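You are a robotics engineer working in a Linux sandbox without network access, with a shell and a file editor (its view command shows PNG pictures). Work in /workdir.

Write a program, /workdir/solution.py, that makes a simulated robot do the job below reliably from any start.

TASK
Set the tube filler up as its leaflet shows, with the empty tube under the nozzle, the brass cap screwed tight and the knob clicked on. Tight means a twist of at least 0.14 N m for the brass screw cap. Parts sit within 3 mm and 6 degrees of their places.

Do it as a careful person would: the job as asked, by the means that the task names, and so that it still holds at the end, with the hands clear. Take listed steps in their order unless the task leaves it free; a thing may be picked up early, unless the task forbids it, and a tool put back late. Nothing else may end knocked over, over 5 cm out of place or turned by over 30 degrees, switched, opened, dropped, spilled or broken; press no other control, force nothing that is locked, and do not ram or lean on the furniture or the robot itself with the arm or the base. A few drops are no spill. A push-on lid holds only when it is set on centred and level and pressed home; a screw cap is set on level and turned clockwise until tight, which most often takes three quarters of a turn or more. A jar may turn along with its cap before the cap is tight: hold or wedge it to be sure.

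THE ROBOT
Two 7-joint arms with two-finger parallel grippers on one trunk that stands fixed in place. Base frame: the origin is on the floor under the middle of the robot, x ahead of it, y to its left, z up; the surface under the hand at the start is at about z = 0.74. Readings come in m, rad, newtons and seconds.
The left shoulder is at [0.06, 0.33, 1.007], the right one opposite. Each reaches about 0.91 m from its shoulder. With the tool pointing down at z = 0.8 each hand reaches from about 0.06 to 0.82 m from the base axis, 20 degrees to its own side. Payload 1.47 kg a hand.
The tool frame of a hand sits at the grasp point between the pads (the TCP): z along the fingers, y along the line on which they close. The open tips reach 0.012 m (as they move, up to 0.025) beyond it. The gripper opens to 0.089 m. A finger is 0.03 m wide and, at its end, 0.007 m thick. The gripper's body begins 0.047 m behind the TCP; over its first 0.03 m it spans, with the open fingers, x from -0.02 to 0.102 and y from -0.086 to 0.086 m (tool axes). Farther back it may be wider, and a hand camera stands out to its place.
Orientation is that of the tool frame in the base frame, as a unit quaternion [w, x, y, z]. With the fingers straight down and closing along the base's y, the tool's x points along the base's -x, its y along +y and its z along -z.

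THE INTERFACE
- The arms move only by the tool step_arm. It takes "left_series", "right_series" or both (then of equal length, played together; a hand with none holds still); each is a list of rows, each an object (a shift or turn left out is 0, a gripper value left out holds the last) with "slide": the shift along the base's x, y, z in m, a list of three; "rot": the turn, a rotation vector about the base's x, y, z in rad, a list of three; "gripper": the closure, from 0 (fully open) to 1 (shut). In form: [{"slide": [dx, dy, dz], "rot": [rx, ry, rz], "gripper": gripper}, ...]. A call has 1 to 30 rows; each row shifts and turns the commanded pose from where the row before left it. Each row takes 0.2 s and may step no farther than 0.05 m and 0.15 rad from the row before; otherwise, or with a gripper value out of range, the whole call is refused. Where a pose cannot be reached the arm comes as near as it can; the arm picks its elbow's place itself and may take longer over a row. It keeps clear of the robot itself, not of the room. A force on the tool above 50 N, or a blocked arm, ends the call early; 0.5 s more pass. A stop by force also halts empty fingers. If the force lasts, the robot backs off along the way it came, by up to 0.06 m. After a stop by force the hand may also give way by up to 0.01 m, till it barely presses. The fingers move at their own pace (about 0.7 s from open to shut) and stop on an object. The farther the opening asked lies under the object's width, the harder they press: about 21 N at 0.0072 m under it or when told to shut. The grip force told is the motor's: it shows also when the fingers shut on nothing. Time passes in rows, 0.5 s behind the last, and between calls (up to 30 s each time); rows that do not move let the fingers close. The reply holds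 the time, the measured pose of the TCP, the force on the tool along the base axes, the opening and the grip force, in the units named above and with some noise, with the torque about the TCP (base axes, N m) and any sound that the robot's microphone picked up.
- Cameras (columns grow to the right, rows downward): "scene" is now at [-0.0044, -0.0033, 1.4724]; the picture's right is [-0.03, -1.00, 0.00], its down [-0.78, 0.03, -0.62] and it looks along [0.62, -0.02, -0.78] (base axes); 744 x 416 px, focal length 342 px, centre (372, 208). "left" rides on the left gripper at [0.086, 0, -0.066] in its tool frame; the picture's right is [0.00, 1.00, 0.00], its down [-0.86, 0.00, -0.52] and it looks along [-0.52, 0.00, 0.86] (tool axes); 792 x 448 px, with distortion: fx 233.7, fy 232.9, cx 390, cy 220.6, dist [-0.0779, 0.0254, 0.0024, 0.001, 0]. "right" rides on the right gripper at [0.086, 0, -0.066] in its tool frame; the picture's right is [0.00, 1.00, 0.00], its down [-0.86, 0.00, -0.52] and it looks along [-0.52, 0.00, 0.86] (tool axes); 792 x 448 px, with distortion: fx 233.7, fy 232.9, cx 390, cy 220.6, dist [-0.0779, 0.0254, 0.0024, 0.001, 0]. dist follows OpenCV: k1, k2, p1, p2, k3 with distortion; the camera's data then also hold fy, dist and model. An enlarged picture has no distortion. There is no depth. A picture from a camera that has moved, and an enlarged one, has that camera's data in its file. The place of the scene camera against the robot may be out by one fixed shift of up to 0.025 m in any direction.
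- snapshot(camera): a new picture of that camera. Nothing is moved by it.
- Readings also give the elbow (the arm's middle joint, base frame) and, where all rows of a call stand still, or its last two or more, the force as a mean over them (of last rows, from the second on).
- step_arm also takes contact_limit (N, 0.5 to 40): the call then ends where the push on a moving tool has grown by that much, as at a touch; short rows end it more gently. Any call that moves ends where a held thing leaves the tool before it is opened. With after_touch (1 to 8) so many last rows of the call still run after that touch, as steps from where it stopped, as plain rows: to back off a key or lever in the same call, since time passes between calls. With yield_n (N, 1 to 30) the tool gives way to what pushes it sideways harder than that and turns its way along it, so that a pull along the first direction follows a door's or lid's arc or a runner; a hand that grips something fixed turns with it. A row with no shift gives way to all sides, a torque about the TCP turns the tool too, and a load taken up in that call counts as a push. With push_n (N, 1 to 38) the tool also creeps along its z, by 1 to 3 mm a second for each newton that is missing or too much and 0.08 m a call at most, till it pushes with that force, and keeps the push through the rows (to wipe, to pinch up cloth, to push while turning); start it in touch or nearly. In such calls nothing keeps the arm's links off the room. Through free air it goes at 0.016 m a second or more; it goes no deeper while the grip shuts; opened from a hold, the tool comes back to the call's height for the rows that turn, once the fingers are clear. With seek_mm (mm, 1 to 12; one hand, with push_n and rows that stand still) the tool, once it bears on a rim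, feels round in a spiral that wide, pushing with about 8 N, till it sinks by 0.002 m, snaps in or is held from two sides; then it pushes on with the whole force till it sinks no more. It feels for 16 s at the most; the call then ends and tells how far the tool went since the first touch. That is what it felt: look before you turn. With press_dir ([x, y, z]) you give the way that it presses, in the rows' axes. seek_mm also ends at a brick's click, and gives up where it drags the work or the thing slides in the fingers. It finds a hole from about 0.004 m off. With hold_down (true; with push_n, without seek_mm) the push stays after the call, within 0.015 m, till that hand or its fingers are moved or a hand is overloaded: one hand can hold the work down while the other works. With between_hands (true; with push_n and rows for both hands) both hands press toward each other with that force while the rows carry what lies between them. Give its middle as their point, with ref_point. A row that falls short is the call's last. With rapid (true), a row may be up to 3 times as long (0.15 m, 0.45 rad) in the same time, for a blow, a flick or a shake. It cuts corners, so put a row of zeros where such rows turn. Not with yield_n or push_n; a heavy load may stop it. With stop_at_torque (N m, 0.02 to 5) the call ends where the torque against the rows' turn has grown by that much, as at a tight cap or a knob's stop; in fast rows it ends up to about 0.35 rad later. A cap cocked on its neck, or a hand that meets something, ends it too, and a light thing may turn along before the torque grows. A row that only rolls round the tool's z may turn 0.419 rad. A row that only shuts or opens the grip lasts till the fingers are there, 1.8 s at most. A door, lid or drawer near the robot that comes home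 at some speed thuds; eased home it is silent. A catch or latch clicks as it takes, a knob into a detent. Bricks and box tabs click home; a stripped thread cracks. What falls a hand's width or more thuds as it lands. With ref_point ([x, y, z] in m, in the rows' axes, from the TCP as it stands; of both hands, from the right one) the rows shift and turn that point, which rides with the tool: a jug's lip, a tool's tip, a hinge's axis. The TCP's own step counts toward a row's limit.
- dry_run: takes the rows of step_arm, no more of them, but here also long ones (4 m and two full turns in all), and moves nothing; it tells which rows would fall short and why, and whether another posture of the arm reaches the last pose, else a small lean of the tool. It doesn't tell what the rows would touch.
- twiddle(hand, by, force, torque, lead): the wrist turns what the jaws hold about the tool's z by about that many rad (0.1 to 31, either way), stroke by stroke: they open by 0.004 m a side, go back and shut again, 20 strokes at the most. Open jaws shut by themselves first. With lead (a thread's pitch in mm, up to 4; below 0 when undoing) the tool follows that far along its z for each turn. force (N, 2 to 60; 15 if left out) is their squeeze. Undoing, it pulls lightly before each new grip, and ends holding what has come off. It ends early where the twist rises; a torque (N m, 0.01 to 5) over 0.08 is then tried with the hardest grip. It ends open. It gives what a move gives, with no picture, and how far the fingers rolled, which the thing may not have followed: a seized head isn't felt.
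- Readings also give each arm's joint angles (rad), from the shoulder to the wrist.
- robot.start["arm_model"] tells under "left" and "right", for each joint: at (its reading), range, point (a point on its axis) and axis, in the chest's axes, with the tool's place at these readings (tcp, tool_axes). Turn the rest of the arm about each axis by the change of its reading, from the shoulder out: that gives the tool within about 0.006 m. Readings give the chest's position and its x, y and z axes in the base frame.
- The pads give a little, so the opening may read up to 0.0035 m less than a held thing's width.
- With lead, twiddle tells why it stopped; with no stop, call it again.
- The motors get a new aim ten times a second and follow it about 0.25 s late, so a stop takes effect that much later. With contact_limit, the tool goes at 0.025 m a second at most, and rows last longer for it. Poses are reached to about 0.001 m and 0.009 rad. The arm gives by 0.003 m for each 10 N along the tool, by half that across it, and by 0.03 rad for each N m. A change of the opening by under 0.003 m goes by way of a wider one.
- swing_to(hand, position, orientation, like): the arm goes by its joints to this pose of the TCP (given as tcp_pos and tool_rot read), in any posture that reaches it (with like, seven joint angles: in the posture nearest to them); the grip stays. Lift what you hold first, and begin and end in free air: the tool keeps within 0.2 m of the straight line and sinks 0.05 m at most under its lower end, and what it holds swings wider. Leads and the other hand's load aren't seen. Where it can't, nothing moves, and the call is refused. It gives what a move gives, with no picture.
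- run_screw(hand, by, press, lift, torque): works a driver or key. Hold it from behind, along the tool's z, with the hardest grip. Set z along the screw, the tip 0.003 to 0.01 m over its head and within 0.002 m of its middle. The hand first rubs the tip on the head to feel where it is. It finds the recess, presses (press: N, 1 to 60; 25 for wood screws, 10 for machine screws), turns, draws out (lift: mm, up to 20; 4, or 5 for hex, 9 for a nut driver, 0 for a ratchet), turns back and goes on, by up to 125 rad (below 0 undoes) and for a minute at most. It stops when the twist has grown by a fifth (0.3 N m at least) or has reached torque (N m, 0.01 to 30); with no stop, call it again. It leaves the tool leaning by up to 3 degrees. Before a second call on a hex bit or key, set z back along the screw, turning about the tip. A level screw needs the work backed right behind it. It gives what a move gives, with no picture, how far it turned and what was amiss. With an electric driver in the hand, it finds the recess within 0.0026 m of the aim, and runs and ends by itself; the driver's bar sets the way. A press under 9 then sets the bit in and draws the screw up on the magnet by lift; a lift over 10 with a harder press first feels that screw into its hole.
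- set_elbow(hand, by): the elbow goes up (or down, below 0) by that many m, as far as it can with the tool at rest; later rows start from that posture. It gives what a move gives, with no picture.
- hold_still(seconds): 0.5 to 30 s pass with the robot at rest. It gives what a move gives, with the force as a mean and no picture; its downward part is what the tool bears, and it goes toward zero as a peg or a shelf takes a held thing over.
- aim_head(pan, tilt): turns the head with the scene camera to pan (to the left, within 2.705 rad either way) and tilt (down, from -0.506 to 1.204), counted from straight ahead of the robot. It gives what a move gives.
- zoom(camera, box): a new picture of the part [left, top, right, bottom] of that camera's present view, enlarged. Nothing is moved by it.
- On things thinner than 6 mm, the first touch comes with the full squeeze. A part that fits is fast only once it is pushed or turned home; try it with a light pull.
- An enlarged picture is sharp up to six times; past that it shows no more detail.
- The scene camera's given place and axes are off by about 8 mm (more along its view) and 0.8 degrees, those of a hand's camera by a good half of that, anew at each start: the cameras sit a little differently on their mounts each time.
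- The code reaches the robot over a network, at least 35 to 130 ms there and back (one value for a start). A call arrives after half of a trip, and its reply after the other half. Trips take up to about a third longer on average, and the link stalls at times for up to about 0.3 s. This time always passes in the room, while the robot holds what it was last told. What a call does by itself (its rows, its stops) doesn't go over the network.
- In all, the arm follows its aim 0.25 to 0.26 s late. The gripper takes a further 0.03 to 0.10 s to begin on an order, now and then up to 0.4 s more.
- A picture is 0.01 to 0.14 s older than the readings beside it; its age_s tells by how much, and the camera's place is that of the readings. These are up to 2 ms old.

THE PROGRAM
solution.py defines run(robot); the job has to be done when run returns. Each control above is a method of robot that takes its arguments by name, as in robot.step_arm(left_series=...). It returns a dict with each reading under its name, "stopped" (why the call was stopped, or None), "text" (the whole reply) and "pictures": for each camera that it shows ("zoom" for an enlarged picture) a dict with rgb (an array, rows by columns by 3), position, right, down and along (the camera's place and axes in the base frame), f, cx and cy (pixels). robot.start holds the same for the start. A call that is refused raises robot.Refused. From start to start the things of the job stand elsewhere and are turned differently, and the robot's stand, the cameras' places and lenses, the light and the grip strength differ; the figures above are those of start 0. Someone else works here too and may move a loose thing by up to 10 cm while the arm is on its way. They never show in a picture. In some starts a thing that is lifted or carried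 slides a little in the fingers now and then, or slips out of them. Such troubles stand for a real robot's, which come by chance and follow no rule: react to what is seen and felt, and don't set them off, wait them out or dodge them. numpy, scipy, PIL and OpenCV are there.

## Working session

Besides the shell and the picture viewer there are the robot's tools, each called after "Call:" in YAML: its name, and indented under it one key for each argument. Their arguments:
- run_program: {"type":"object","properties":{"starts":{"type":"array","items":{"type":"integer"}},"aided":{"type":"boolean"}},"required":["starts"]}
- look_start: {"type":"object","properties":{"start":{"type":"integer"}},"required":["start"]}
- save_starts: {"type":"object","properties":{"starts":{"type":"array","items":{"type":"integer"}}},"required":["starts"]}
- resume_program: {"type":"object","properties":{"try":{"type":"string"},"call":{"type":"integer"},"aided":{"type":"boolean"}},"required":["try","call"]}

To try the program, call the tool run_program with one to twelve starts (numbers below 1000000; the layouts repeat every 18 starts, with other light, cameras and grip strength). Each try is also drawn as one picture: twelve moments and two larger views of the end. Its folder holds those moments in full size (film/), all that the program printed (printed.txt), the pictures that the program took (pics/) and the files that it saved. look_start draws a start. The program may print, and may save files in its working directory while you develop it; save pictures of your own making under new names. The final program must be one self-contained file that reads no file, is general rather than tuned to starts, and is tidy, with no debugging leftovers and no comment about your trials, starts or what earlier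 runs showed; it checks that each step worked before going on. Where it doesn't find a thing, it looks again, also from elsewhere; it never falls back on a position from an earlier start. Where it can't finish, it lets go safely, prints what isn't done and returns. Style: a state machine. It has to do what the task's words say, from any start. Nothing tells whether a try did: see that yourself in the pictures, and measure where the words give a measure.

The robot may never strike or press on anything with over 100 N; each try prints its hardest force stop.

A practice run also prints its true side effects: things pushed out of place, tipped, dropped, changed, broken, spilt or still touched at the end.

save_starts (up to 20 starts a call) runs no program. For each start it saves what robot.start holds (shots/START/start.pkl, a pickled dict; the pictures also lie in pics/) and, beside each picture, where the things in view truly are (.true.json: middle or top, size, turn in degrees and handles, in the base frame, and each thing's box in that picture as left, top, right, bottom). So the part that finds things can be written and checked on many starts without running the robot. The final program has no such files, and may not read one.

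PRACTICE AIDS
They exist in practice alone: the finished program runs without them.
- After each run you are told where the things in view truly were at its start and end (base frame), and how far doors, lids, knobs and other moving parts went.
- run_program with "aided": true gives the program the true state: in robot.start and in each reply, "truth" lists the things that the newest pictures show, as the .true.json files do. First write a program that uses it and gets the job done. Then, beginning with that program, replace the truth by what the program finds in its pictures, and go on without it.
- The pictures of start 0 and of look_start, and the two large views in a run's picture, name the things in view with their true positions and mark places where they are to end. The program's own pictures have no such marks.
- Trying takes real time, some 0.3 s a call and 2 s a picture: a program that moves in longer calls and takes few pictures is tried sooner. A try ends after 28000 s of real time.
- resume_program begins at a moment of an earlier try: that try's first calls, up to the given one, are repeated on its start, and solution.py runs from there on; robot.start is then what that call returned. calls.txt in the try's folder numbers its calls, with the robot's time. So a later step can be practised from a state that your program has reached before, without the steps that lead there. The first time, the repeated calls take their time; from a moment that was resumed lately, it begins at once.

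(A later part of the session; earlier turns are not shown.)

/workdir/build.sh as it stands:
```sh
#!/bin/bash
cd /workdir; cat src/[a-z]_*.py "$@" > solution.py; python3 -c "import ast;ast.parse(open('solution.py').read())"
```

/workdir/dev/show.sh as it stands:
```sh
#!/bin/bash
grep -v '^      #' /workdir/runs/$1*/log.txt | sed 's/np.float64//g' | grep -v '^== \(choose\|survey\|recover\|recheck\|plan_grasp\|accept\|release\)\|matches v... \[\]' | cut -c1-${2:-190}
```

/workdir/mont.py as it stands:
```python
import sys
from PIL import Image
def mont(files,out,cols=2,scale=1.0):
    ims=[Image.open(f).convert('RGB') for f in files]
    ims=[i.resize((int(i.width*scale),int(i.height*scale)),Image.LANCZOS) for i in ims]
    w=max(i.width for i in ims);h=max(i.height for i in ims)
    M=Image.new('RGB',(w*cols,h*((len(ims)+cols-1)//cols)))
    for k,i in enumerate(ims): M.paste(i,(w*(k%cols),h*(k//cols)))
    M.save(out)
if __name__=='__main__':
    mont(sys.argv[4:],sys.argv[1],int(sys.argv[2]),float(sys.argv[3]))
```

```bash
cd /workdir; ./build.sh; python3 -m pyflakes solution.py 2>&1 | head; python3 - <<'EOF'
import ast,re,collections
src=open('/workdir/solution.py').read(); t=ast.parse(src)
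words=collections.Counter(re.findall(r'[A-Za-z_]\w*',src))
for n in ast.walk(t):
    names=[]
    if isinstance(n,(ast.FunctionDef,ast.ClassDef)): names=[n.name]
    if isinstance(n,ast.Assign):
        for tg in n.targets:
            for m in ast.walk(tg):
                if isinstance(m,ast.Name): names.append(m.id)
                if isinstance(m,ast.Attribute): names.append(m.attr)
    if isinstance(n,ast.AnnAssign): names=[n.target.id]
    if isinstance(n,(ast.Import,ast.ImportFrom)): names=[a.asname or a.name for a in n.names]
    for x in names:
        if words[x]<2: print('once',x,n.lineno)
for f in ast.walk(t):
    if isinstance(f,ast.FunctionDef):
        loads={m.id for m in ast.walk(f) if isinstance(m,ast.Name) and isinstance(m.ctx,ast.Load)}
        stores={m.id for m in ast.walk(f) if isinstance(m,ast.Name) and isinstance(m.ctx,ast.Store)}|{a.arg for a in f.args.args}
        u=stores-loads-{'_','self'}
        if u: print('unused in',f.name,u)
attrs=collections.Counter(m.attr for m in ast.walk(t) if isinstance(m,ast.Attribute) and isinstance(m.ctx,ast.Load))
print([m.attr for m in ast.walk(t) if isinstance(m,ast.Attribute) and isinstance(m.ctx,ast.Store) and not attrs[m.attr]])
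print(max(map(len,src.splitlines())), len(src.splitlines()))
EOF
grep -n "#" solution.py | grep -v -- "# --"; grep -n "open(\|print(" solution.py
```

```text
python3.13: No module named pyflakes
once __post_init__ 265
unused in edges {'eye'}
unused in solve {'y', 'x'}
[]
119 2274
528:        tint = np.maximum(tint, 0.7)  # a thing this near upsets the camera's exposure
1483:                print(f"{state.__name__}: {trouble}")
1834:                print(f"clearing the {hand} hand: {trouble}")
1836:        print("Not done:", ", ".join(undone + ["tightening the cap"] * (not self.cap_tight)))
1839:        print("Done: all parts are fitted, the cap is tight and the knob is clicked on.")
```

```bash
cd /workdir; rm -rf dev/src_042; cp -r src dev/src_042; ./build.sh dev/trace.py; df -h /workdir | tail -1
```

```text
/dev/vda        252G   12G   70G  15% /
```

Call:
run_program:
  starts: [69,70,71,72,73,74,75,76,77,78,79,80]

```text
start 69: the program ran to its end; ended at 635 s after 289 calls; force stops 0; side effects: none; picture: runs/042_start69/film.png
truly, at the start (base frame, m): tube socket middle [0.671, -0.136, 0.761], turned 30.0 degrees; empty paint tube middle [0.489, 0.202, 0.785], turned -90.0 degrees; yoke middle [0.584, 0.178, 0.756], turned -90.0 degrees; brass nozzle middle [0.432, 0.038, 0.76], turned 19.0 degrees; steel barrel middle [0.671, 0.172, 0.771], turned 120.0 degrees; piston middle [0.389, -0.318, 0.781], turned 123.0 degrees; brass screw cap middle [0.473, -0.144, 0.747], turned -180.0 degrees; palm knob middle [0.604, -0.008, 0.752], turned -52.0 degrees; brass-gear roll middle [0.527, -0.38, 0.774], turned -90.0 degrees
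truly, at the end (base frame, m): tube socket middle [0.534, 0.0, 0.775], turned 45.0 degrees; empty paint tube middle [0.534, 0.0, 0.8], turned -115.0 degrees; yoke middle [0.534, 0.001, 0.852], turned -90.0 degrees; brass nozzle middle [0.534, 0.0, 0.85], turned 63.0 degrees; steel barrel middle [0.534, 0.0, 0.893], turned 89.0 degrees; piston middle [0.534, -0.001, 0.912], turned -162.0 degrees; brass screw cap middle [0.534, 0.0, 0.921], turned -166.0 degrees; palm knob middle [0.534, -0.001, 0.953], turned -52.0 degrees; brass-gear roll middle [0.527, -0.38, 0.774], turned -90.0 degrees; two-gear roll middle [0.599, -0.375, 0.774], turned -90.0 degrees; bearing comb middle [0.549, -0.74, 0.759], turned -90.0 degrees
Done: all parts are fitted, the cap is tight and the knob is clicked on.

start 70: the program ran to its end; ended at 636 s after 297 calls; force stops 0; side effects: none; picture: runs/042_start70/film.png
truly, at the start (base frame, m): tube socket middle [0.693, 0.162, 0.761], turned -135.0 degrees; empty paint tube middle [0.489, 0.252, 0.785], turned -90.0 degrees; yoke middle [0.584, 0.228, 0.756], turned -90.0 degrees; brass nozzle middle [0.596, 0.058, 0.76], turned 17.0 degrees; steel barrel middle [0.673, 0.021, 0.771], turned 75.0 degrees; piston middle [0.385, 0.014, 0.781], turned -120.0 degrees; brass screw cap middle [0.649, -0.062, 0.747], turned -59.0 degrees; palm knob middle [0.51, -0.139, 0.752], turned 67.0 degrees; brass-gear roll middle [0.527, -0.33, 0.774], turned -90.0 degrees; two-gear roll middle [0.599, -0.325, 0.774], turned -90.0 degrees
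truly, at the end (base frame, m): tube socket middle [0.534, 0.049, 0.775], turned -179.0 degrees; empty paint tube middle [0.534, 0.049, 0.8], turned -105.0 degrees; yoke middle [0.534, 0.05, 0.852], turned -90.0 degrees; brass nozzle middle [0.534, 0.05, 0.85], turned 107.0 degrees; steel barrel middle [0.533, 0.05, 0.893], turned 56.0 degrees; piston middle [0.534, 0.05, 0.912], turned -105.0 degrees; brass screw cap middle [0.533, 0.05, 0.921], turned -64.0 degrees; palm knob middle [0.534, 0.05, 0.953], turned 67.0 degrees; brass-gear roll middle [0.527, -0.33, 0.774], turned -90.0 degrees; bearing comb middle [0.549, -0.69, 0.759], turned -90.0 degrees
Done: all parts are fitted, the cap is tight and the knob is clicked on.

start 71: the program ran to its end; ended at 621 s after 296 calls; force stops 0; side effects: none; picture: runs/042_start71/film.png
truly, at the start (base frame, m): tube socket middle [0.419, 0.204, 0.761], turned 75.0 degrees; empty paint tube middle [0.489, 0.252, 0.785], turned -90.0 degrees; yoke middle [0.584, 0.228, 0.756], turned -90.0 degrees; brass nozzle middle [0.655, 0.057, 0.76], turned 24.0 degrees; steel barrel middle [0.678, -0.067, 0.771], turned -76.0 degrees; piston middle [0.491, -0.114, 0.781], turned -121.0 degrees; brass screw cap middle [0.4, 0.092, 0.747], turned 170.0 degrees; palm knob middle [0.422, -0.079, 0.752], turned 34.0 degrees; brass-gear roll middle [0.527, -0.33, 0.774], turned -90.0 degrees; two-gear roll middle [0.599, -0.325, 0.774], turned -90.0 degrees; black-gear roll middle [0.671, -0.322, 0.774], turned -90.0 degrees
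truly, at the end (base frame, m): tube socket middle [0.534, 0.05, 0.775], turned 61.0 degrees; empty paint tube middle [0.533, 0.049, 0.8], turned -105.0 degrees; yoke middle [0.534, 0.05, 0.852], turned -90.0 degrees; brass nozzle middle [0.534, 0.049, 0.85], turned 39.0 degrees; steel barrel middle [0.534, 0.05, 0.893], turned -57.0 degrees; piston middle [0.534, 0.049, 0.912], turned -120.0 degrees; brass screw cap middle [0.534, 0.05, 0.922], turned 146.0 degrees; palm knob middle [0.534, 0.049, 0.953], turned 63.0 degrees; brass-gear roll middle [0.527, -0.33, 0.774], turned -90.0 degrees; bearing comb middle [0.549, -0.69, 0.759], turned -90.0 degrees
Done: all parts are fitted, the cap is tight and the knob is clicked on.

start 72: the program ran to its end; ended at 631 s after 298 calls; force stops 0; side effects: none; picture: runs/042_start72/film.png
truly, at the start (base frame, m): tube socket middle [0.676, 0.144, 0.761], turned -179.0 degrees; empty paint tube middle [0.489, 0.252, 0.785], turned -90.0 degrees; yoke middle [0.584, 0.228, 0.756], turned -90.0 degrees; brass nozzle middle [0.636, 0.083, 0.76], turned 84.0 degrees; steel barrel middle [0.725, -0.079, 0.771], turned 121.0 degrees; piston middle [0.428, -0.158, 0.781], turned 27.0 degrees; brass screw cap middle [0.42, -0.032, 0.747], turned 75.0 degrees; palm knob middle [0.506, -0.085, 0.752], turned -19.0 degrees; brass-gear roll middle [0.527, -0.33, 0.774], turned -90.0 degrees; two-gear roll middle [0.599, -0.325, 0.774], turned -90.0 degrees; black-gear roll middle [0.671, -0.322, 0.774], turned -90.0 degrees
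truly, at the end (base frame, m): tube socket middle [0.534, 0.05, 0.775], turned 137.0 degrees; empty paint tube middle [0.534, 0.049, 0.8], turned -105.0 degrees; yoke middle [0.534, 0.05, 0.852], turned -90.0 degrees; brass nozzle middle [0.534, 0.05, 0.85], turned 130.0 degrees; steel barrel middle [0.534, 0.05, 0.893], turned 123.0 degrees; piston middle [0.534, 0.05, 0.912], turned 42.0 degrees; brass screw cap middle [0.534, 0.05, 0.921], turned 93.0 degrees; palm knob middle [0.534, 0.05, 0.953], turned -34.0 degrees; brass-gear roll middle [0.527, -0.33, 0.774], turned -90.0 degrees; bearing comb middle [0.549, -0.69, 0.759], turned -90.0 degrees; two-gear roll middle [0.599, -0.325, 0.774], turned -90.0 degrees
Done: all parts are fitted, the cap is tight and the knob is clicked on.

start 73: the program ran to its end; ended at 672 s after 324 calls; force stops 0; side effects: none; picture: runs/042_start73/film.png
truly, at the start (base frame, m): tube socket middle [0.487, 0.11, 0.761], turned -55.0 degrees; empty paint tube middle [0.589, 0.152, 0.785], turned -90.0 degrees; yoke middle [0.684, 0.128, 0.756], turned -90.0 degrees; brass nozzle middle [0.697, -0.081, 0.76], turned -78.0 degrees; steel barrel middle [0.557, -0.21, 0.771], turned 63.0 degrees; piston middle [0.786, -0.065, 0.781], turned 114.0 degrees; brass screw cap middle [0.789, 0.015, 0.747], turned 111.0 degrees; palm knob middle [0.551, -0.022, 0.752], turned -61.0 degrees
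truly, at the end (base frame, m): tube socket middle [0.635, -0.05, 0.775], turned -88.0 degrees; empty paint tube middle [0.635, -0.049, 0.8], turned -89.0 degrees; yoke middle [0.634, -0.049, 0.852], turned -90.0 degrees; brass nozzle middle [0.634, -0.049, 0.85], turned -168.0 degrees; steel barrel middle [0.634, -0.049, 0.893], turned 56.0 degrees; piston middle [0.635, -0.049, 0.912], turned 113.0 degrees; brass screw cap middle [0.634, -0.049, 0.921], turned 90.0 degrees; palm knob middle [0.635, -0.049, 0.953], turned -92.0 degrees; brass-gear roll middle [0.627, -0.43, 0.774], turned -90.0 degrees
Done: all parts are fitted, the cap is tight and the knob is clicked on.

start 74: the program ran to its end; ended at 718 s after 320 calls; force stops 0; side effects: none; picture: runs/042_start74/film.png
truly, at the start (base frame, m): tube socket middle [0.729, -0.102, 0.761], turned -151.0 degrees; empty paint tube middle [0.539, 0.202, 0.785], turned -90.0 degrees; yoke middle [0.634, 0.178, 0.756], turned -90.0 degrees; brass nozzle middle [0.377, 0.0, 0.76], turned 47.0 degrees; steel barrel middle [0.635, -0.153, 0.771], turned 179.0 degrees; piston middle [0.459, -0.231, 0.781], turned 167.0 degrees; brass screw cap middle [0.718, -0.014, 0.747], turned 180.0 degrees; palm knob middle [0.585, -0.251, 0.752], turned -24.0 degrees; bearing comb middle [0.599, -0.74, 0.759], turned -90.0 degrees
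truly, at the end (base frame, m): tube socket middle [0.584, 0.0, 0.775], turned -121.0 degrees; empty paint tube middle [0.584, 0.0, 0.8], turned -105.0 degrees; yoke middle [0.584, 0.0, 0.852], turned -90.0 degrees; brass nozzle middle [0.584, 0.001, 0.85], turned 101.0 degrees; steel barrel middle [0.584, 0.001, 0.893], turned 168.0 degrees; piston middle [0.584, 0.001, 0.912], turned -180.0 degrees; brass screw cap middle [0.584, 0.001, 0.921], turned -175.0 degrees; palm knob middle [0.584, 0.001, 0.953], turned -9.0 degrees; brass-gear roll middle [0.577, -0.38, 0.774], turned -90.0 degrees
take: the brass nozzle is not between the fingers
Done: all parts are fitted, the cap is tight and the knob is clicked on.

start 75: the program ran to its end; ended at 832 s after 367 calls; force stops 0; side effects: none; picture: runs/042_start75/film.png
truly, at the start (base frame, m): tube socket middle [0.566, 0.389, 0.761], turned -135.0 degrees; empty paint tube middle [0.539, 0.302, 0.785], turned -90.0 degrees; yoke middle [0.634, 0.278, 0.756], turned -90.0 degrees; brass nozzle middle [0.529, 0.196, 0.76], turned 23.0 degrees; steel barrel middle [0.687, -0.115, 0.771], turned 162.0 degrees; piston middle [0.718, 0.046, 0.781], turned -114.0 degrees; brass screw cap middle [0.406, 0.157, 0.747], turned -130.0 degrees; palm knob middle [0.567, -0.039, 0.752], turned -14.0 degrees; bearing comb middle [0.599, -0.64, 0.759], turned -90.0 degrees; brass-gear roll middle [0.577, -0.28, 0.774], turned -90.0 degrees; two-gear roll middle [0.649, -0.275, 0.774], turned -90.0 degrees
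truly, at the end (base frame, m): tube socket middle [0.584, 0.1, 0.775], turned 164.0 degrees; empty paint tube middle [0.583, 0.101, 0.8], turned -91.0 degrees; yoke middle [0.584, 0.1, 0.852], turned -90.0 degrees; brass nozzle middle [0.584, 0.1, 0.85], turned 24.0 degrees; steel barrel middle [0.584, 0.1, 0.893], turned 174.0 degrees; brass screw cap middle [0.584, 0.1, 0.921], turned -137.0 degrees; palm knob middle [0.585, 0.1, 0.953], turned 16.0 degrees; bearing comb middle [0.599, -0.64, 0.759], turned -90.0 degrees
take: the brass nozzle is not between the fingers
take: something is in the way at the brass nozzle
Done: all parts are fitted, the cap is tight and the knob is clicked on.

start 76: the program ran to its end; ended at 908 s after 411 calls; force stops 0; side effects: none; picture: runs/042_start76/film.png
truly, at the start (base frame, m): tube socket middle [0.675, -0.051, 0.761], turned -168.0 degrees; empty paint tube middle [0.489, 0.202, 0.785], turned -90.0 degrees; yoke middle [0.584, 0.178, 0.756], turned -90.0 degrees; brass nozzle middle [0.556, 0.301, 0.76], turned 129.0 degrees; steel barrel middle [0.639, 0.048, 0.771], turned -70.0 degrees; piston middle [0.562, -0.164, 0.781], turned -33.0 degrees; brass screw cap middle [0.386, -0.119, 0.747], turned 42.0 degrees; palm knob middle [0.401, 0.035, 0.752], turned 74.0 degrees; brass-gear roll middle [0.527, -0.38, 0.774], turned -90.0 degrees
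truly, at the end (base frame, m): tube socket middle [0.534, 0.0, 0.775], turned 164.0 degrees; empty paint tube middle [0.534, -0.001, 0.8], turned -116.0 degrees; yoke middle [0.534, 0.0, 0.852], turned -90.0 degrees; brass nozzle middle [0.534, -0.001, 0.85], turned 144.0 degrees; steel barrel middle [0.535, -0.001, 0.893], turned -57.0 degrees; piston middle [0.534, -0.001, 0.912], turned -33.0 degrees; brass screw cap middle [0.535, -0.001, 0.921], turned 71.0 degrees; palm knob middle [0.534, -0.001, 0.953], turned 110.0 degrees; brass-gear roll middle [0.527, -0.38, 0.774], turned -90.0 degrees; two-gear roll middle [0.599, -0.375, 0.774], turned -90.0 degrees; bearing comb middle [0.549, -0.74, 0.759], turned -90.0 degrees
take: the steel barrel slipped out of the left hand
carry: the palm knob slipped out of the right hand
Done: all parts are fitted, the cap is tight and the knob is clicked on.

start 77: the program ran to its end; ended at 623 s after 290 calls; force stops 0; side effects: none; picture: runs/042_start77/film.png
truly, at the start (base frame, m): tube socket middle [0.441, -0.054, 0.761], turned 140.0 degrees; empty paint tube middle [0.489, 0.202, 0.785], turned -90.0 degrees; yoke middle [0.584, 0.178, 0.756], turned -90.0 degrees; brass nozzle middle [0.686, 0.129, 0.76], turned 64.0 degrees; steel barrel middle [0.653, -0.114, 0.771], turned 170.0 degrees; piston middle [0.368, -0.121, 0.781], turned 91.0 degrees; brass screw cap middle [0.533, -0.179, 0.747], turned 64.0 degrees; palm knob middle [0.436, 0.077, 0.752], turned -81.0 degrees; brass-gear roll middle [0.527, -0.38, 0.774], turned -90.0 degrees
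truly, at the end (base frame, m): tube socket middle [0.535, 0.0, 0.775], turned 141.0 degrees; empty paint tube middle [0.535, 0.001, 0.8], turned -120.0 degrees; yoke middle [0.534, 0.0, 0.852], turned -90.0 degrees; brass nozzle middle [0.534, 0.0, 0.85], turned 48.0 degrees; steel barrel middle [0.534, 0.0, 0.893], turned 167.0 degrees; piston middle [0.534, 0.0, 0.912], turned 136.0 degrees; brass screw cap middle [0.534, 0.0, 0.921], turned 106.0 degrees; palm knob middle [0.534, 0.0, 0.953], turned -67.0 degrees; brass-gear roll middle [0.527, -0.38, 0.774], turned -90.0 degrees; two-gear roll middle [0.599, -0.375, 0.774], turned -90.0 degrees; bearing comb middle [0.549, -0.74, 0.759], turned -90.0 degrees
Done: all parts are fitted, the cap is tight and the knob is clicked on.

start 78: the program ran to its end; ended at 641 s after 296 calls; force stops 0; side effects: none; picture: runs/042_start78/film.png
truly, at the start (base frame, m): tube socket middle [0.724, 0.066, 0.761], turned -47.0 degrees; empty paint tube middle [0.539, 0.152, 0.785], turned -90.0 degrees; yoke middle [0.634, 0.128, 0.756], turned -90.0 degrees; brass nozzle middle [0.42, -0.02, 0.76], turned -166.0 degrees; steel barrel middle [0.42, -0.132, 0.771], turned 119.0 degrees; piston middle [0.639, -0.249, 0.781], turned -172.0 degrees; brass screw cap middle [0.711, -0.07, 0.747], turned 138.0 degrees; palm knob middle [0.495, 0.022, 0.752], turned 80.0 degrees
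truly, at the end (base frame, m): tube socket middle [0.584, -0.049, 0.775], turned -31.0 degrees; empty paint tube middle [0.584, -0.049, 0.8], turned -82.0 degrees; yoke middle [0.584, -0.049, 0.852], turned -90.0 degrees; brass nozzle middle [0.584, -0.05, 0.85], turned 164.0 degrees; steel barrel middle [0.584, -0.05, 0.893], turned 146.0 degrees; piston middle [0.584, -0.05, 0.912], turned -156.0 degrees; brass screw cap middle [0.584, -0.05, 0.922], turned 136.0 degrees; palm knob middle [0.584, -0.05, 0.953], turned 95.0 degrees; brass-gear roll middle [0.577, -0.43, 0.774], turned -90.0 degrees
Done: all parts are fitted, the cap is tight and the knob is clicked on.

start 79: the program ran to its end; ended at 772 s after 352 calls; force stops 0; side effects: none; picture: runs/042_start79/film.png
truly, at the start (base frame, m): tube socket middle [0.413, 0.114, 0.761], turned -170.0 degrees; empty paint tube middle [0.489, 0.202, 0.785], turned -90.0 degrees; yoke middle [0.584, 0.178, 0.756], turned -90.0 degrees; brass nozzle middle [0.626, 0.029, 0.76], turned 140.0 degrees; steel barrel middle [0.542, -0.217, 0.771], turned 46.0 degrees; piston middle [0.445, -0.168, 0.781], turned -85.0 degrees; brass screw cap middle [0.622, -0.091, 0.747], turned -11.0 degrees; palm knob middle [0.373, -0.017, 0.752], turned -125.0 degrees; brass-gear roll middle [0.527, -0.38, 0.774], turned -90.0 degrees
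truly, at the end (base frame, m): tube socket middle [0.534, 0.0, 0.775], turned -172.0 degrees; empty paint tube middle [0.535, 0.001, 0.8], turned -117.0 degrees; yoke middle [0.534, 0.0, 0.852], turned -90.0 degrees; brass nozzle middle [0.534, 0.0, 0.85], turned -154.0 degrees; steel barrel middle [0.534, 0.0, 0.893], turned 56.0 degrees; piston middle [0.534, 0.0, 0.912], turned -71.0 degrees; brass screw cap middle [0.534, 0.0, 0.922], turned -21.0 degrees; palm knob middle [0.534, 0.0, 0.953], turned -133.0 degrees; brass-gear roll middle [0.527, -0.38, 0.774], turned -90.0 degrees; two-gear roll middle [0.599, -0.375, 0.774], turned -90.0 degrees; bearing comb middle [0.549, -0.74, 0.759], turned -90.0 degrees
carry: the part below the brass nozzle is out of its place
Done: all parts are fitted, the cap is tight and the knob is clicked on.

start 80: the program ran to its end; ended at 747 s after 352 calls; force stops 0; side effects: none; picture: runs/042_start80/film.png
truly, at the start (base frame, m): tube socket middle [0.7, 0.242, 0.761], turned 21.0 degrees; empty paint tube middle [0.539, 0.152, 0.785], turned -90.0 degrees; yoke middle [0.634, 0.128, 0.756], turned -90.0 degrees; brass nozzle middle [0.378, -0.108, 0.76], turned 78.0 degrees; steel barrel middle [0.661, -0.285, 0.771], turned -134.0 degrees; piston middle [0.688, -0.087, 0.781], turned -65.0 degrees; brass screw cap middle [0.432, -0.004, 0.747], turned -170.0 degrees; palm knob middle [0.754, -0.115, 0.752], turned -109.0 degrees
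truly, at the end (base frame, m): tube socket middle [0.584, -0.05, 0.775], turned -25.0 degrees; empty paint tube middle [0.584, -0.049, 0.8], turned -87.0 degrees; yoke middle [0.584, -0.051, 0.852], turned -90.0 degrees; brass nozzle middle [0.584, -0.051, 0.85], turned 123.0 degrees; steel barrel middle [0.584, -0.051, 0.893], turned -125.0 degrees; piston middle [0.584, -0.051, 0.912], turned -65.0 degrees; brass screw cap middle [0.584, -0.051, 0.922], turned 157.0 degrees; palm knob middle [0.584, -0.051, 0.953], turned -110.0 degrees; brass-gear roll middle [0.577, -0.43, 0.774], turned -90.0 degrees
take: the brass screw cap is not between the fingers
take: the brass screw cap slipped out of the right hand
Done: all parts are fitted, the cap is tight and the knob is clicked on.
```

```bash
cd /workdir; for s in 74 75 79 80; do echo "=== $s"; dev/show.sh 042_start$s 210 | grep -B7 -A9 "TROUBLE"; done
```

```text
=== 74
   sight v021 0.78 held [-0.19  0.09 17.63] slid [-0.52  0.11 -0.  ] pose [583.51   0.14 876.27] tilt 0.2 az -0 stack [-0.44  0.11 -0.  ]
== insert yoke #107 t=226.8 cpu=39
   lower True height -0.5 [0.16 0.15]
   placed v022 True 0.76 [-0.55  0.39 -0.41] tilt 0.0
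== examine brass nozzle #116 t=243.4 cpu=39
   confirm v024 0.87 [377.11  -0.13 740.  ] tilt 0.0 az 0 believed [372.56   1.1  740.  ] tilt 0.0 az 0
== take brass nozzle #121 t=258.8 cpu=44
!! TROUBLE the brass nozzle is not between the fingers
   locate v026 {'nozzle': [277.0, 13.0, 740.0, 0.69]}
== examine brass nozzle #131 t=278.1 cpu=45
   confirm v027 None None believed [276.92  13.29 740.  ] tilt 0.0 az 0
   locate v028 {'nozzle': [277.0, 13.0, 740.0, 0.7]}
== study brass nozzle #139 t=301.9 cpu=51
   recognise ['v029', 'v030'] [0.79, 0.86] [313.09  21.35 742.25] tilt 48.5 az -160 believed [276.98  13.38 740.  ] tilt 0.0 az 0
== take brass nozzle #149 t=325.0 cpu=66
   reached brass nozzle left kind ('left', (0.55), (0.029), (0.01), 0.008, 0) lean 0.30 yaw 0.35 merit 17.0 [313.12  21.64 741.95] tilt 48.5 az -160 0.87 held [-7.07  0.   37.34]
== carry brass nozzle #160 t=357.0 cpu=66
=== 75
   placed v023 True 0.73 [-0.08  0.45 -0.11] tilt 0.3
== examine brass nozzle #128 t=253.7 cpu=39
   confirm v025 None None believed [525.51 190.49 740.  ] tilt 0.0 az 0
   locate v026 {'nozzle': [525.0, 191.0, 740.0, 0.59]}
== study brass nozzle #137 t=281.5 cpu=45
   recognise ['v027', 'v028'] [0.63, 0.67] [529.62 201.18 740.23] tilt 17.7 az -90 believed [525.05 191.4  740.  ] tilt 0.0 az 0
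== take brass nozzle #147 t=298.6 cpu=74
!! TROUBLE the brass nozzle is not between the fingers
== study brass nozzle #161 t=354.8 cpu=74
   recognise ['v031', 'v032'] [0.85, 0.78] [529.   204.79 742.32] tilt 25.6 az -89 believed [529.62 201.18 740.23] tilt 17.7 az -90
== take brass nozzle #172 t=374.1 cpu=84
!! TROUBLE something is in the way at the brass nozzle
== study brass nozzle #184 t=414.2 cpu=84
   recognise ['v034', 'v035'] [0.83, 0.81] [529.54 204.92 741.62] tilt 25.7 az -90 believed [529.   204.79 742.32] tilt 25.6 az -89
== take brass nozzle #194 t=431.2 cpu=94
   reached brass nozzle left kind ('left', (-0.45), (0.029), (0.01), 0, 0) lean 0.00 yaw -1.57 merit 13.5 [529.21 205.35 742.48] tilt 25.7 az -90 0.58 held [12.6   0.   38.68]
== carry brass nozzle #207 t=462.0 cpu=94
   sight v037 0.59 held [12.49 -0.06 38.1 ] slid [-0.2   0.01  0.02] pose [583.93  99.42 872.64] tilt 0.2 az -0 stack [ 0.31 -0.03 -0.  ]
== insert brass nozzle #212 t=467.9 cpu=95
   lower True height 0.6 [0.46 0.42]
   placed v038 True 0.74 [ 0.84 -0.2   0.4 ] tilt 0.4
=== 79
   lower True height -0.5 [-0.17 -0.19]
   placed v023 True 0.8 [ 0.53 -0.52 -0.19] tilt 0.3
== examine brass nozzle #128 t=259.3 cpu=40
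   confirm v025 0.8 [625.56  29.25 740.  ] tilt 0.0 az 0 believed [625.28  29.59 740.  ] tilt 0.0 az 0
== take brass nozzle #133 t=274.3 cpu=44
   reached brass nozzle left kind () lean 0.00 yaw -2.88 merit 14.0 [625.97  29.19 740.42] tilt 0.0 az 0 0.78 held [ 0.    0.   41.56]
== carry brass nozzle #141 t=287.9 cpu=45
!! TROUBLE the part below the brass nozzle is out of its place
== put_aside brass nozzle #147 t=295.6 cpu=45
   sight v028 0.85 held [-0.86 -0.15 42.28] slid [-0.07 -0.03 -0.  ] pose [474.54 375.36 774.66] tilt 48.6 az -105 stack [0. 0. 0.]
== study yoke #160 t=322.3 cpu=46
   recognise ['v030', 'v031'] [0.75, 0.79] [534.41  -0.56 847.39] tilt 0.0 az -180 believed [533.79   0.24 848.  ] tilt 0.0 az -180
== study brass nozzle #174 t=353.9 cpu=47
   recognise ['v033', 'v034'] [0.84, 0.56] [474.89 374.88 742.25] tilt 48.5 az -99 believed [474.96 374.93 742.59] tilt 48.5 az -105
== take brass nozzle #182 t=370.4 cpu=69
   reached brass nozzle left kind ('left', (-0.4), (0.029), (0.01), 0, 0) lean 0.45 yaw -1.73 merit 15.6 [474.91 374.84 742.39] tilt 48.5 az -99 0.54 held [11.2   0.   39.31]
== carry brass nozzle #193 t=409.8 cpu=70
=== 80
   sight v036 0.69 held [ 0.3   0.28 81.55] slid [ 0.02 -0.15 -0.  ] pose [584.61 -49.9  939.65] tilt 0.1 az -0 stack [-0.82 -1.07 -0.  ]
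== insert piston #204 t=388.6 cpu=48
   lower True height -0.0 [-0.49  0.05]
   placed v037 True 0.58 [-1.15 -1.19  0.13] tilt 0.1
== examine brass screw cap #215 t=409.0 cpu=48
   confirm v039 0.77 [431.99  -3.29 740.  ] tilt 0.0 az 0 believed [430.72  -2.53 740.  ] tilt 0.0 az 0
== take brass screw cap #220 t=420.5 cpu=49
!! TROUBLE the brass screw cap is not between the fingers
   locate v041 {'cap': [440.0, 90.0, 740.0, 0.9]}
== examine brass screw cap #228 t=438.6 cpu=49
   confirm v042 0.71 [440.65  87.32 740.  ] tilt 0.0 az 0 believed [439.79  89.59 740.  ] tilt 0.0 az 0
== take brass screw cap #235 t=452.8 cpu=50
   reached brass screw cap right kind () lean 0.00 yaw 2.62 merit 14.6 [440.92  87.08 740.2 ] tilt 0.0 az 0 0.79 held [ 0.   0.  24.5]
!! TROUBLE the brass screw cap slipped out of the right hand
== look_for brass screw cap #247 t=476.9 cpu=50
   changes []
   matches v045 [('[440.14  89.47 740.  ] tilt 0.0 az 0', 0.89), ('[439.12  89.48 754.9 ] tilt 180.0 az 180', 0.85), ('[423.09  85.85 767.8 ] tilt 90.0 az 15', 0.56)]
== study brass screw cap #248 t=476.9 cpu=51
   recognise ['v046', 'v047'] [0.78, 0.78] [441.27  87.32 740.  ] tilt 0.0 az 0 believed [440.14  89.47 740.  ] tilt 0.0 az 0
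== take brass screw cap #258 t=497.7 cpu=52
   reached brass screw cap right kind ('right', (0.0), (0.0075), (0.005), 0, 0) lean 0.00 yaw 2.62 merit 19.1 [441.2   86.87 740.06] tilt 0.0 az 0 0.78 held [ 0.   0.  24.5]
== carry brass screw cap #274 t=533.1 cpu=52
   sight v049 0.68 held [-0.23  0.18 24.44] slid [-0.07  0.19 -0.  ] pose [582.59 -48.78 967.66] tilt 0.1 az -30 stack [-0.65 -1.14  0.  ]
```

```bash
cd /workdir; python3 mont.py /tmp/m.png 3 0.8 runs/042_start79/v027*.jpg runs/042_start75/v02[5789]*.jpg runs/042_start75/v03[0-3]*.jpg runs/042_start74/v025*.jpg; grep -n -A22 "take brass nozzle #147" runs/042_start75/log.txt | cut -c1-220; grep -n -A14 "take brass nozzle #172" runs/042_start75/log.txt | cut -c1-220
```

```text
146:== take brass nozzle #147 t=298.6 cpu=74
147-      #148 328.1 step_arm l n1  [512.9 201.5 873.9] F [-0.6, -0.5, 0.8] gap 0.0703 0.0 q [0.7 2.5 0.  0.4 0.2] 
148-      #149 329.2 step_arm l n2  [513.2 201.6 904.3] F [-0.7, -0.3, -0.6] gap 0.0703 0.0 q [0.8 2.4 0.2 0.5 0.1] 
149-      #150 333.1 step_arm l n17  [529.6 191.6 902.3] F [0.2, 0.1, 0.0] gap 0.0703 0.1 q [ 0.7  2.1 -0.1  0.9  2. ] 
150-      #151 334.1 step_arm l n2  [529.3 193.8 851.3] F [-1.0, 0.2, 0.5] gap 0.0703 0.1 q [ 0.7  2.1 -0.3  0.8  2. ] 
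151-      #152 337.3 step_arm l n13 {'contact_limit': 4} [529.9 191.6 808.9] F [0.6, 0.2, 0.3] gap 0.0703 0.1 q [ 0.7  2.1 -0.3  0.7  2.1] 
152-      #153 339.9 step_arm l n10 {'contact_limit': 4} [529.3 192.1 780. ] F [0.0, 0.6, -0.7] gap 0.0703 0.1 q [ 0.6  2.2 -0.4  0.7  2.1] 
153-!! TROUBLE the brass nozzle is not between the fingers
154-== recover brass nozzle #155 t=341.0 cpu=74
155-      #156 343.6 step_arm l n9  [529.4 192.5 849.2] F [0.2, -0.8, 0.9] gap 0.0703 0.0 q [ 0.7  2.1 -0.3  0.8  2. ] 
156-      #157 345.9 step_arm l n8  [ 528.4  192.8 1021.6] F [0.8, -0.3, -0.7] gap 0.0703 0.0 q [ 0.7  1.8 -0.   1.3  1.9] 
157-      #158 352.4 step_arm l n30  [ 302.2  513.2 1022.4] F [0.2, -0.9, -0.1] gap 0.0703 0.0 q [-0.1  2.4 -0.1  1.3 -1.9] 
158-      #159 353.6 step_arm l n3  [ 281.   519.6 1019. ] F [0.5, 0.2, -0.1] gap 0.0703 0.1 q [-0.2  2.5 -0.1  1.3 -2.1] 
159-      #160 354.8 swing_to l n0  [ 280.1  519.7 1019.8] F [0.4, -0.4, -0.2] gap 0.0703 0.1 q [-0.   2.5 -0.   1.3 -2.2] 
160-== choose brass nozzle #160 t=354.8 cpu=74
161-== survey brass nozzle #160 t=354.8 cpu=74
162-== study brass nozzle #161 t=354.8 cpu=74
163-      #162 359.6 step_arm l n19  [ 512.2  189.1 1020.1] F [0.3, 0.6, 0.5] gap 0.0703 0.1 q [ 0.8  2.2  0.3  0.9 -0.7] 
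164-      #163 361.6 step_arm l n7  [511.3 188.  871.8] F [-0.4, -0.7, -0.6] gap 0.0703 0.0 q [ 0.9  2.5  0.   0.4 -0.5] 
165-      #164 362.6 step_arm l n1  [511.3 188.  871.8] F [-0.3, -0.1, 0.0] gap 0.0886 0.0 q [ 0.9  2.5  0.   0.4 -0.5] 
166-      #167 364.7 step_arm l n2  [511.6 187.4 903.4] F [-0.4, -0.1, -0.1] gap 0.0886 0.0 q [ 0.9  2.4  0.2  0.5 -0.6] 
167-      #168 371.3 step_arm l n30  [517.3 206.9 902.7] F [0.2, 0.7, 0.2] gap 0.0886 0.1 q [ 1.   2.1 -0.2  0.9  2.7] 
168-      #169 372.1 step_arm l n1  [517.3 207.4 902.7] F [0.2, 0.0, -0.5] gap 0.0886 0.1 q [ 0.9  2.1 -0.1  0.9  2.7] 
173:== take brass nozzle #172 t=374.1 cpu=84
174-      #173 384.4 step_arm l n1  [517.1 205.  872.3] F [0.4, -0.1, -0.5] gap 0.0703 0.0 q [ 0.9  2.2 -0.2  0.9  2.8] 
175-      #174 386.0 step_arm l n5  [517.4 204.8 933.1] F [-0.6, 0.7, -0.3] gap 0.0703 0.1 q [ 0.9  2.1 -0.1  1.   2.7] 
176-      #175 392.6 step_arm l n30  [526.1 195.4 929.3] F [-0.4, -0.3, -0.6] gap 0.0703 0.1 q [ 1.4  2.  -0.5  1.1 -0.2] 
177-      #176 394.8 step_arm l n8  [528.4 193.4 931.3] F [0.2, 0.6, 0.5] gap 0.0703 0.2 q [ 1.5  2.  -0.6  1.2 -0.8] 
178-      #177 396.4 step_arm l n5  [529.1 191.  850.9] F [0.4, -0.5, 0.4] gap 0.0703 0.0 q [ 1.3  2.1 -0.8  1.  -0.7] 
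179-      #178 399.6 step_arm l n13 {'contact_limit': 4} [530.  192.4 809.4] F [-0.6, -0.3, 0.8] gap 0.0703 0.1 q [ 1.2  2.1 -0.9  0.9 -0.7] 
180-      #179 400.8 step_arm l n10 {'contact_limit': 4} [530.4 191.8 809.6] F [-0.2, 0.1, 0.4] gap 0.0703 0.0 q [ 1.2  2.1 -0.9  0.9 -0.7] ['stopped in row 3 (left hand): the force on the tool changed by as much as was 
181-!! TROUBLE something is in the way at the brass nozzle
182-== recover brass nozzle #179 t=400.8 cpu=84
183-      #180 403.2 step_arm l n9  [529.4 192.1 878.2] F [-0.1, -0.3, 0.1] gap 0.0703 0.0 q [ 1.4  2.1 -0.7  1.1 -0.8] 
184-      #181 405.2 step_arm l n7  [ 530.3  192.4 1020.6] F [-0.2, -0.3, -0.3] gap 0.0703 0.1 q [ 1.6  1.8 -0.5  1.4 -0.9] 
185-      #182 410.1 step_arm l n22  [ 280.   520.5 1020.4] F [-0.4, -0.3, 0.7] gap 0.0703 0.1 q [ 2.3  2.4 -0.8  1.8 -1.4] 
186-      #183 414.2 swing_to l n0  [ 280.1  520.3 1019.6] F [-0.1, -0.6, -0.5] gap 0.0703 0.1 q [-0.   2.5 -0.   1.3 -2.3] 
187-== choose brass nozzle #183 t=414.2 cpu=84
```

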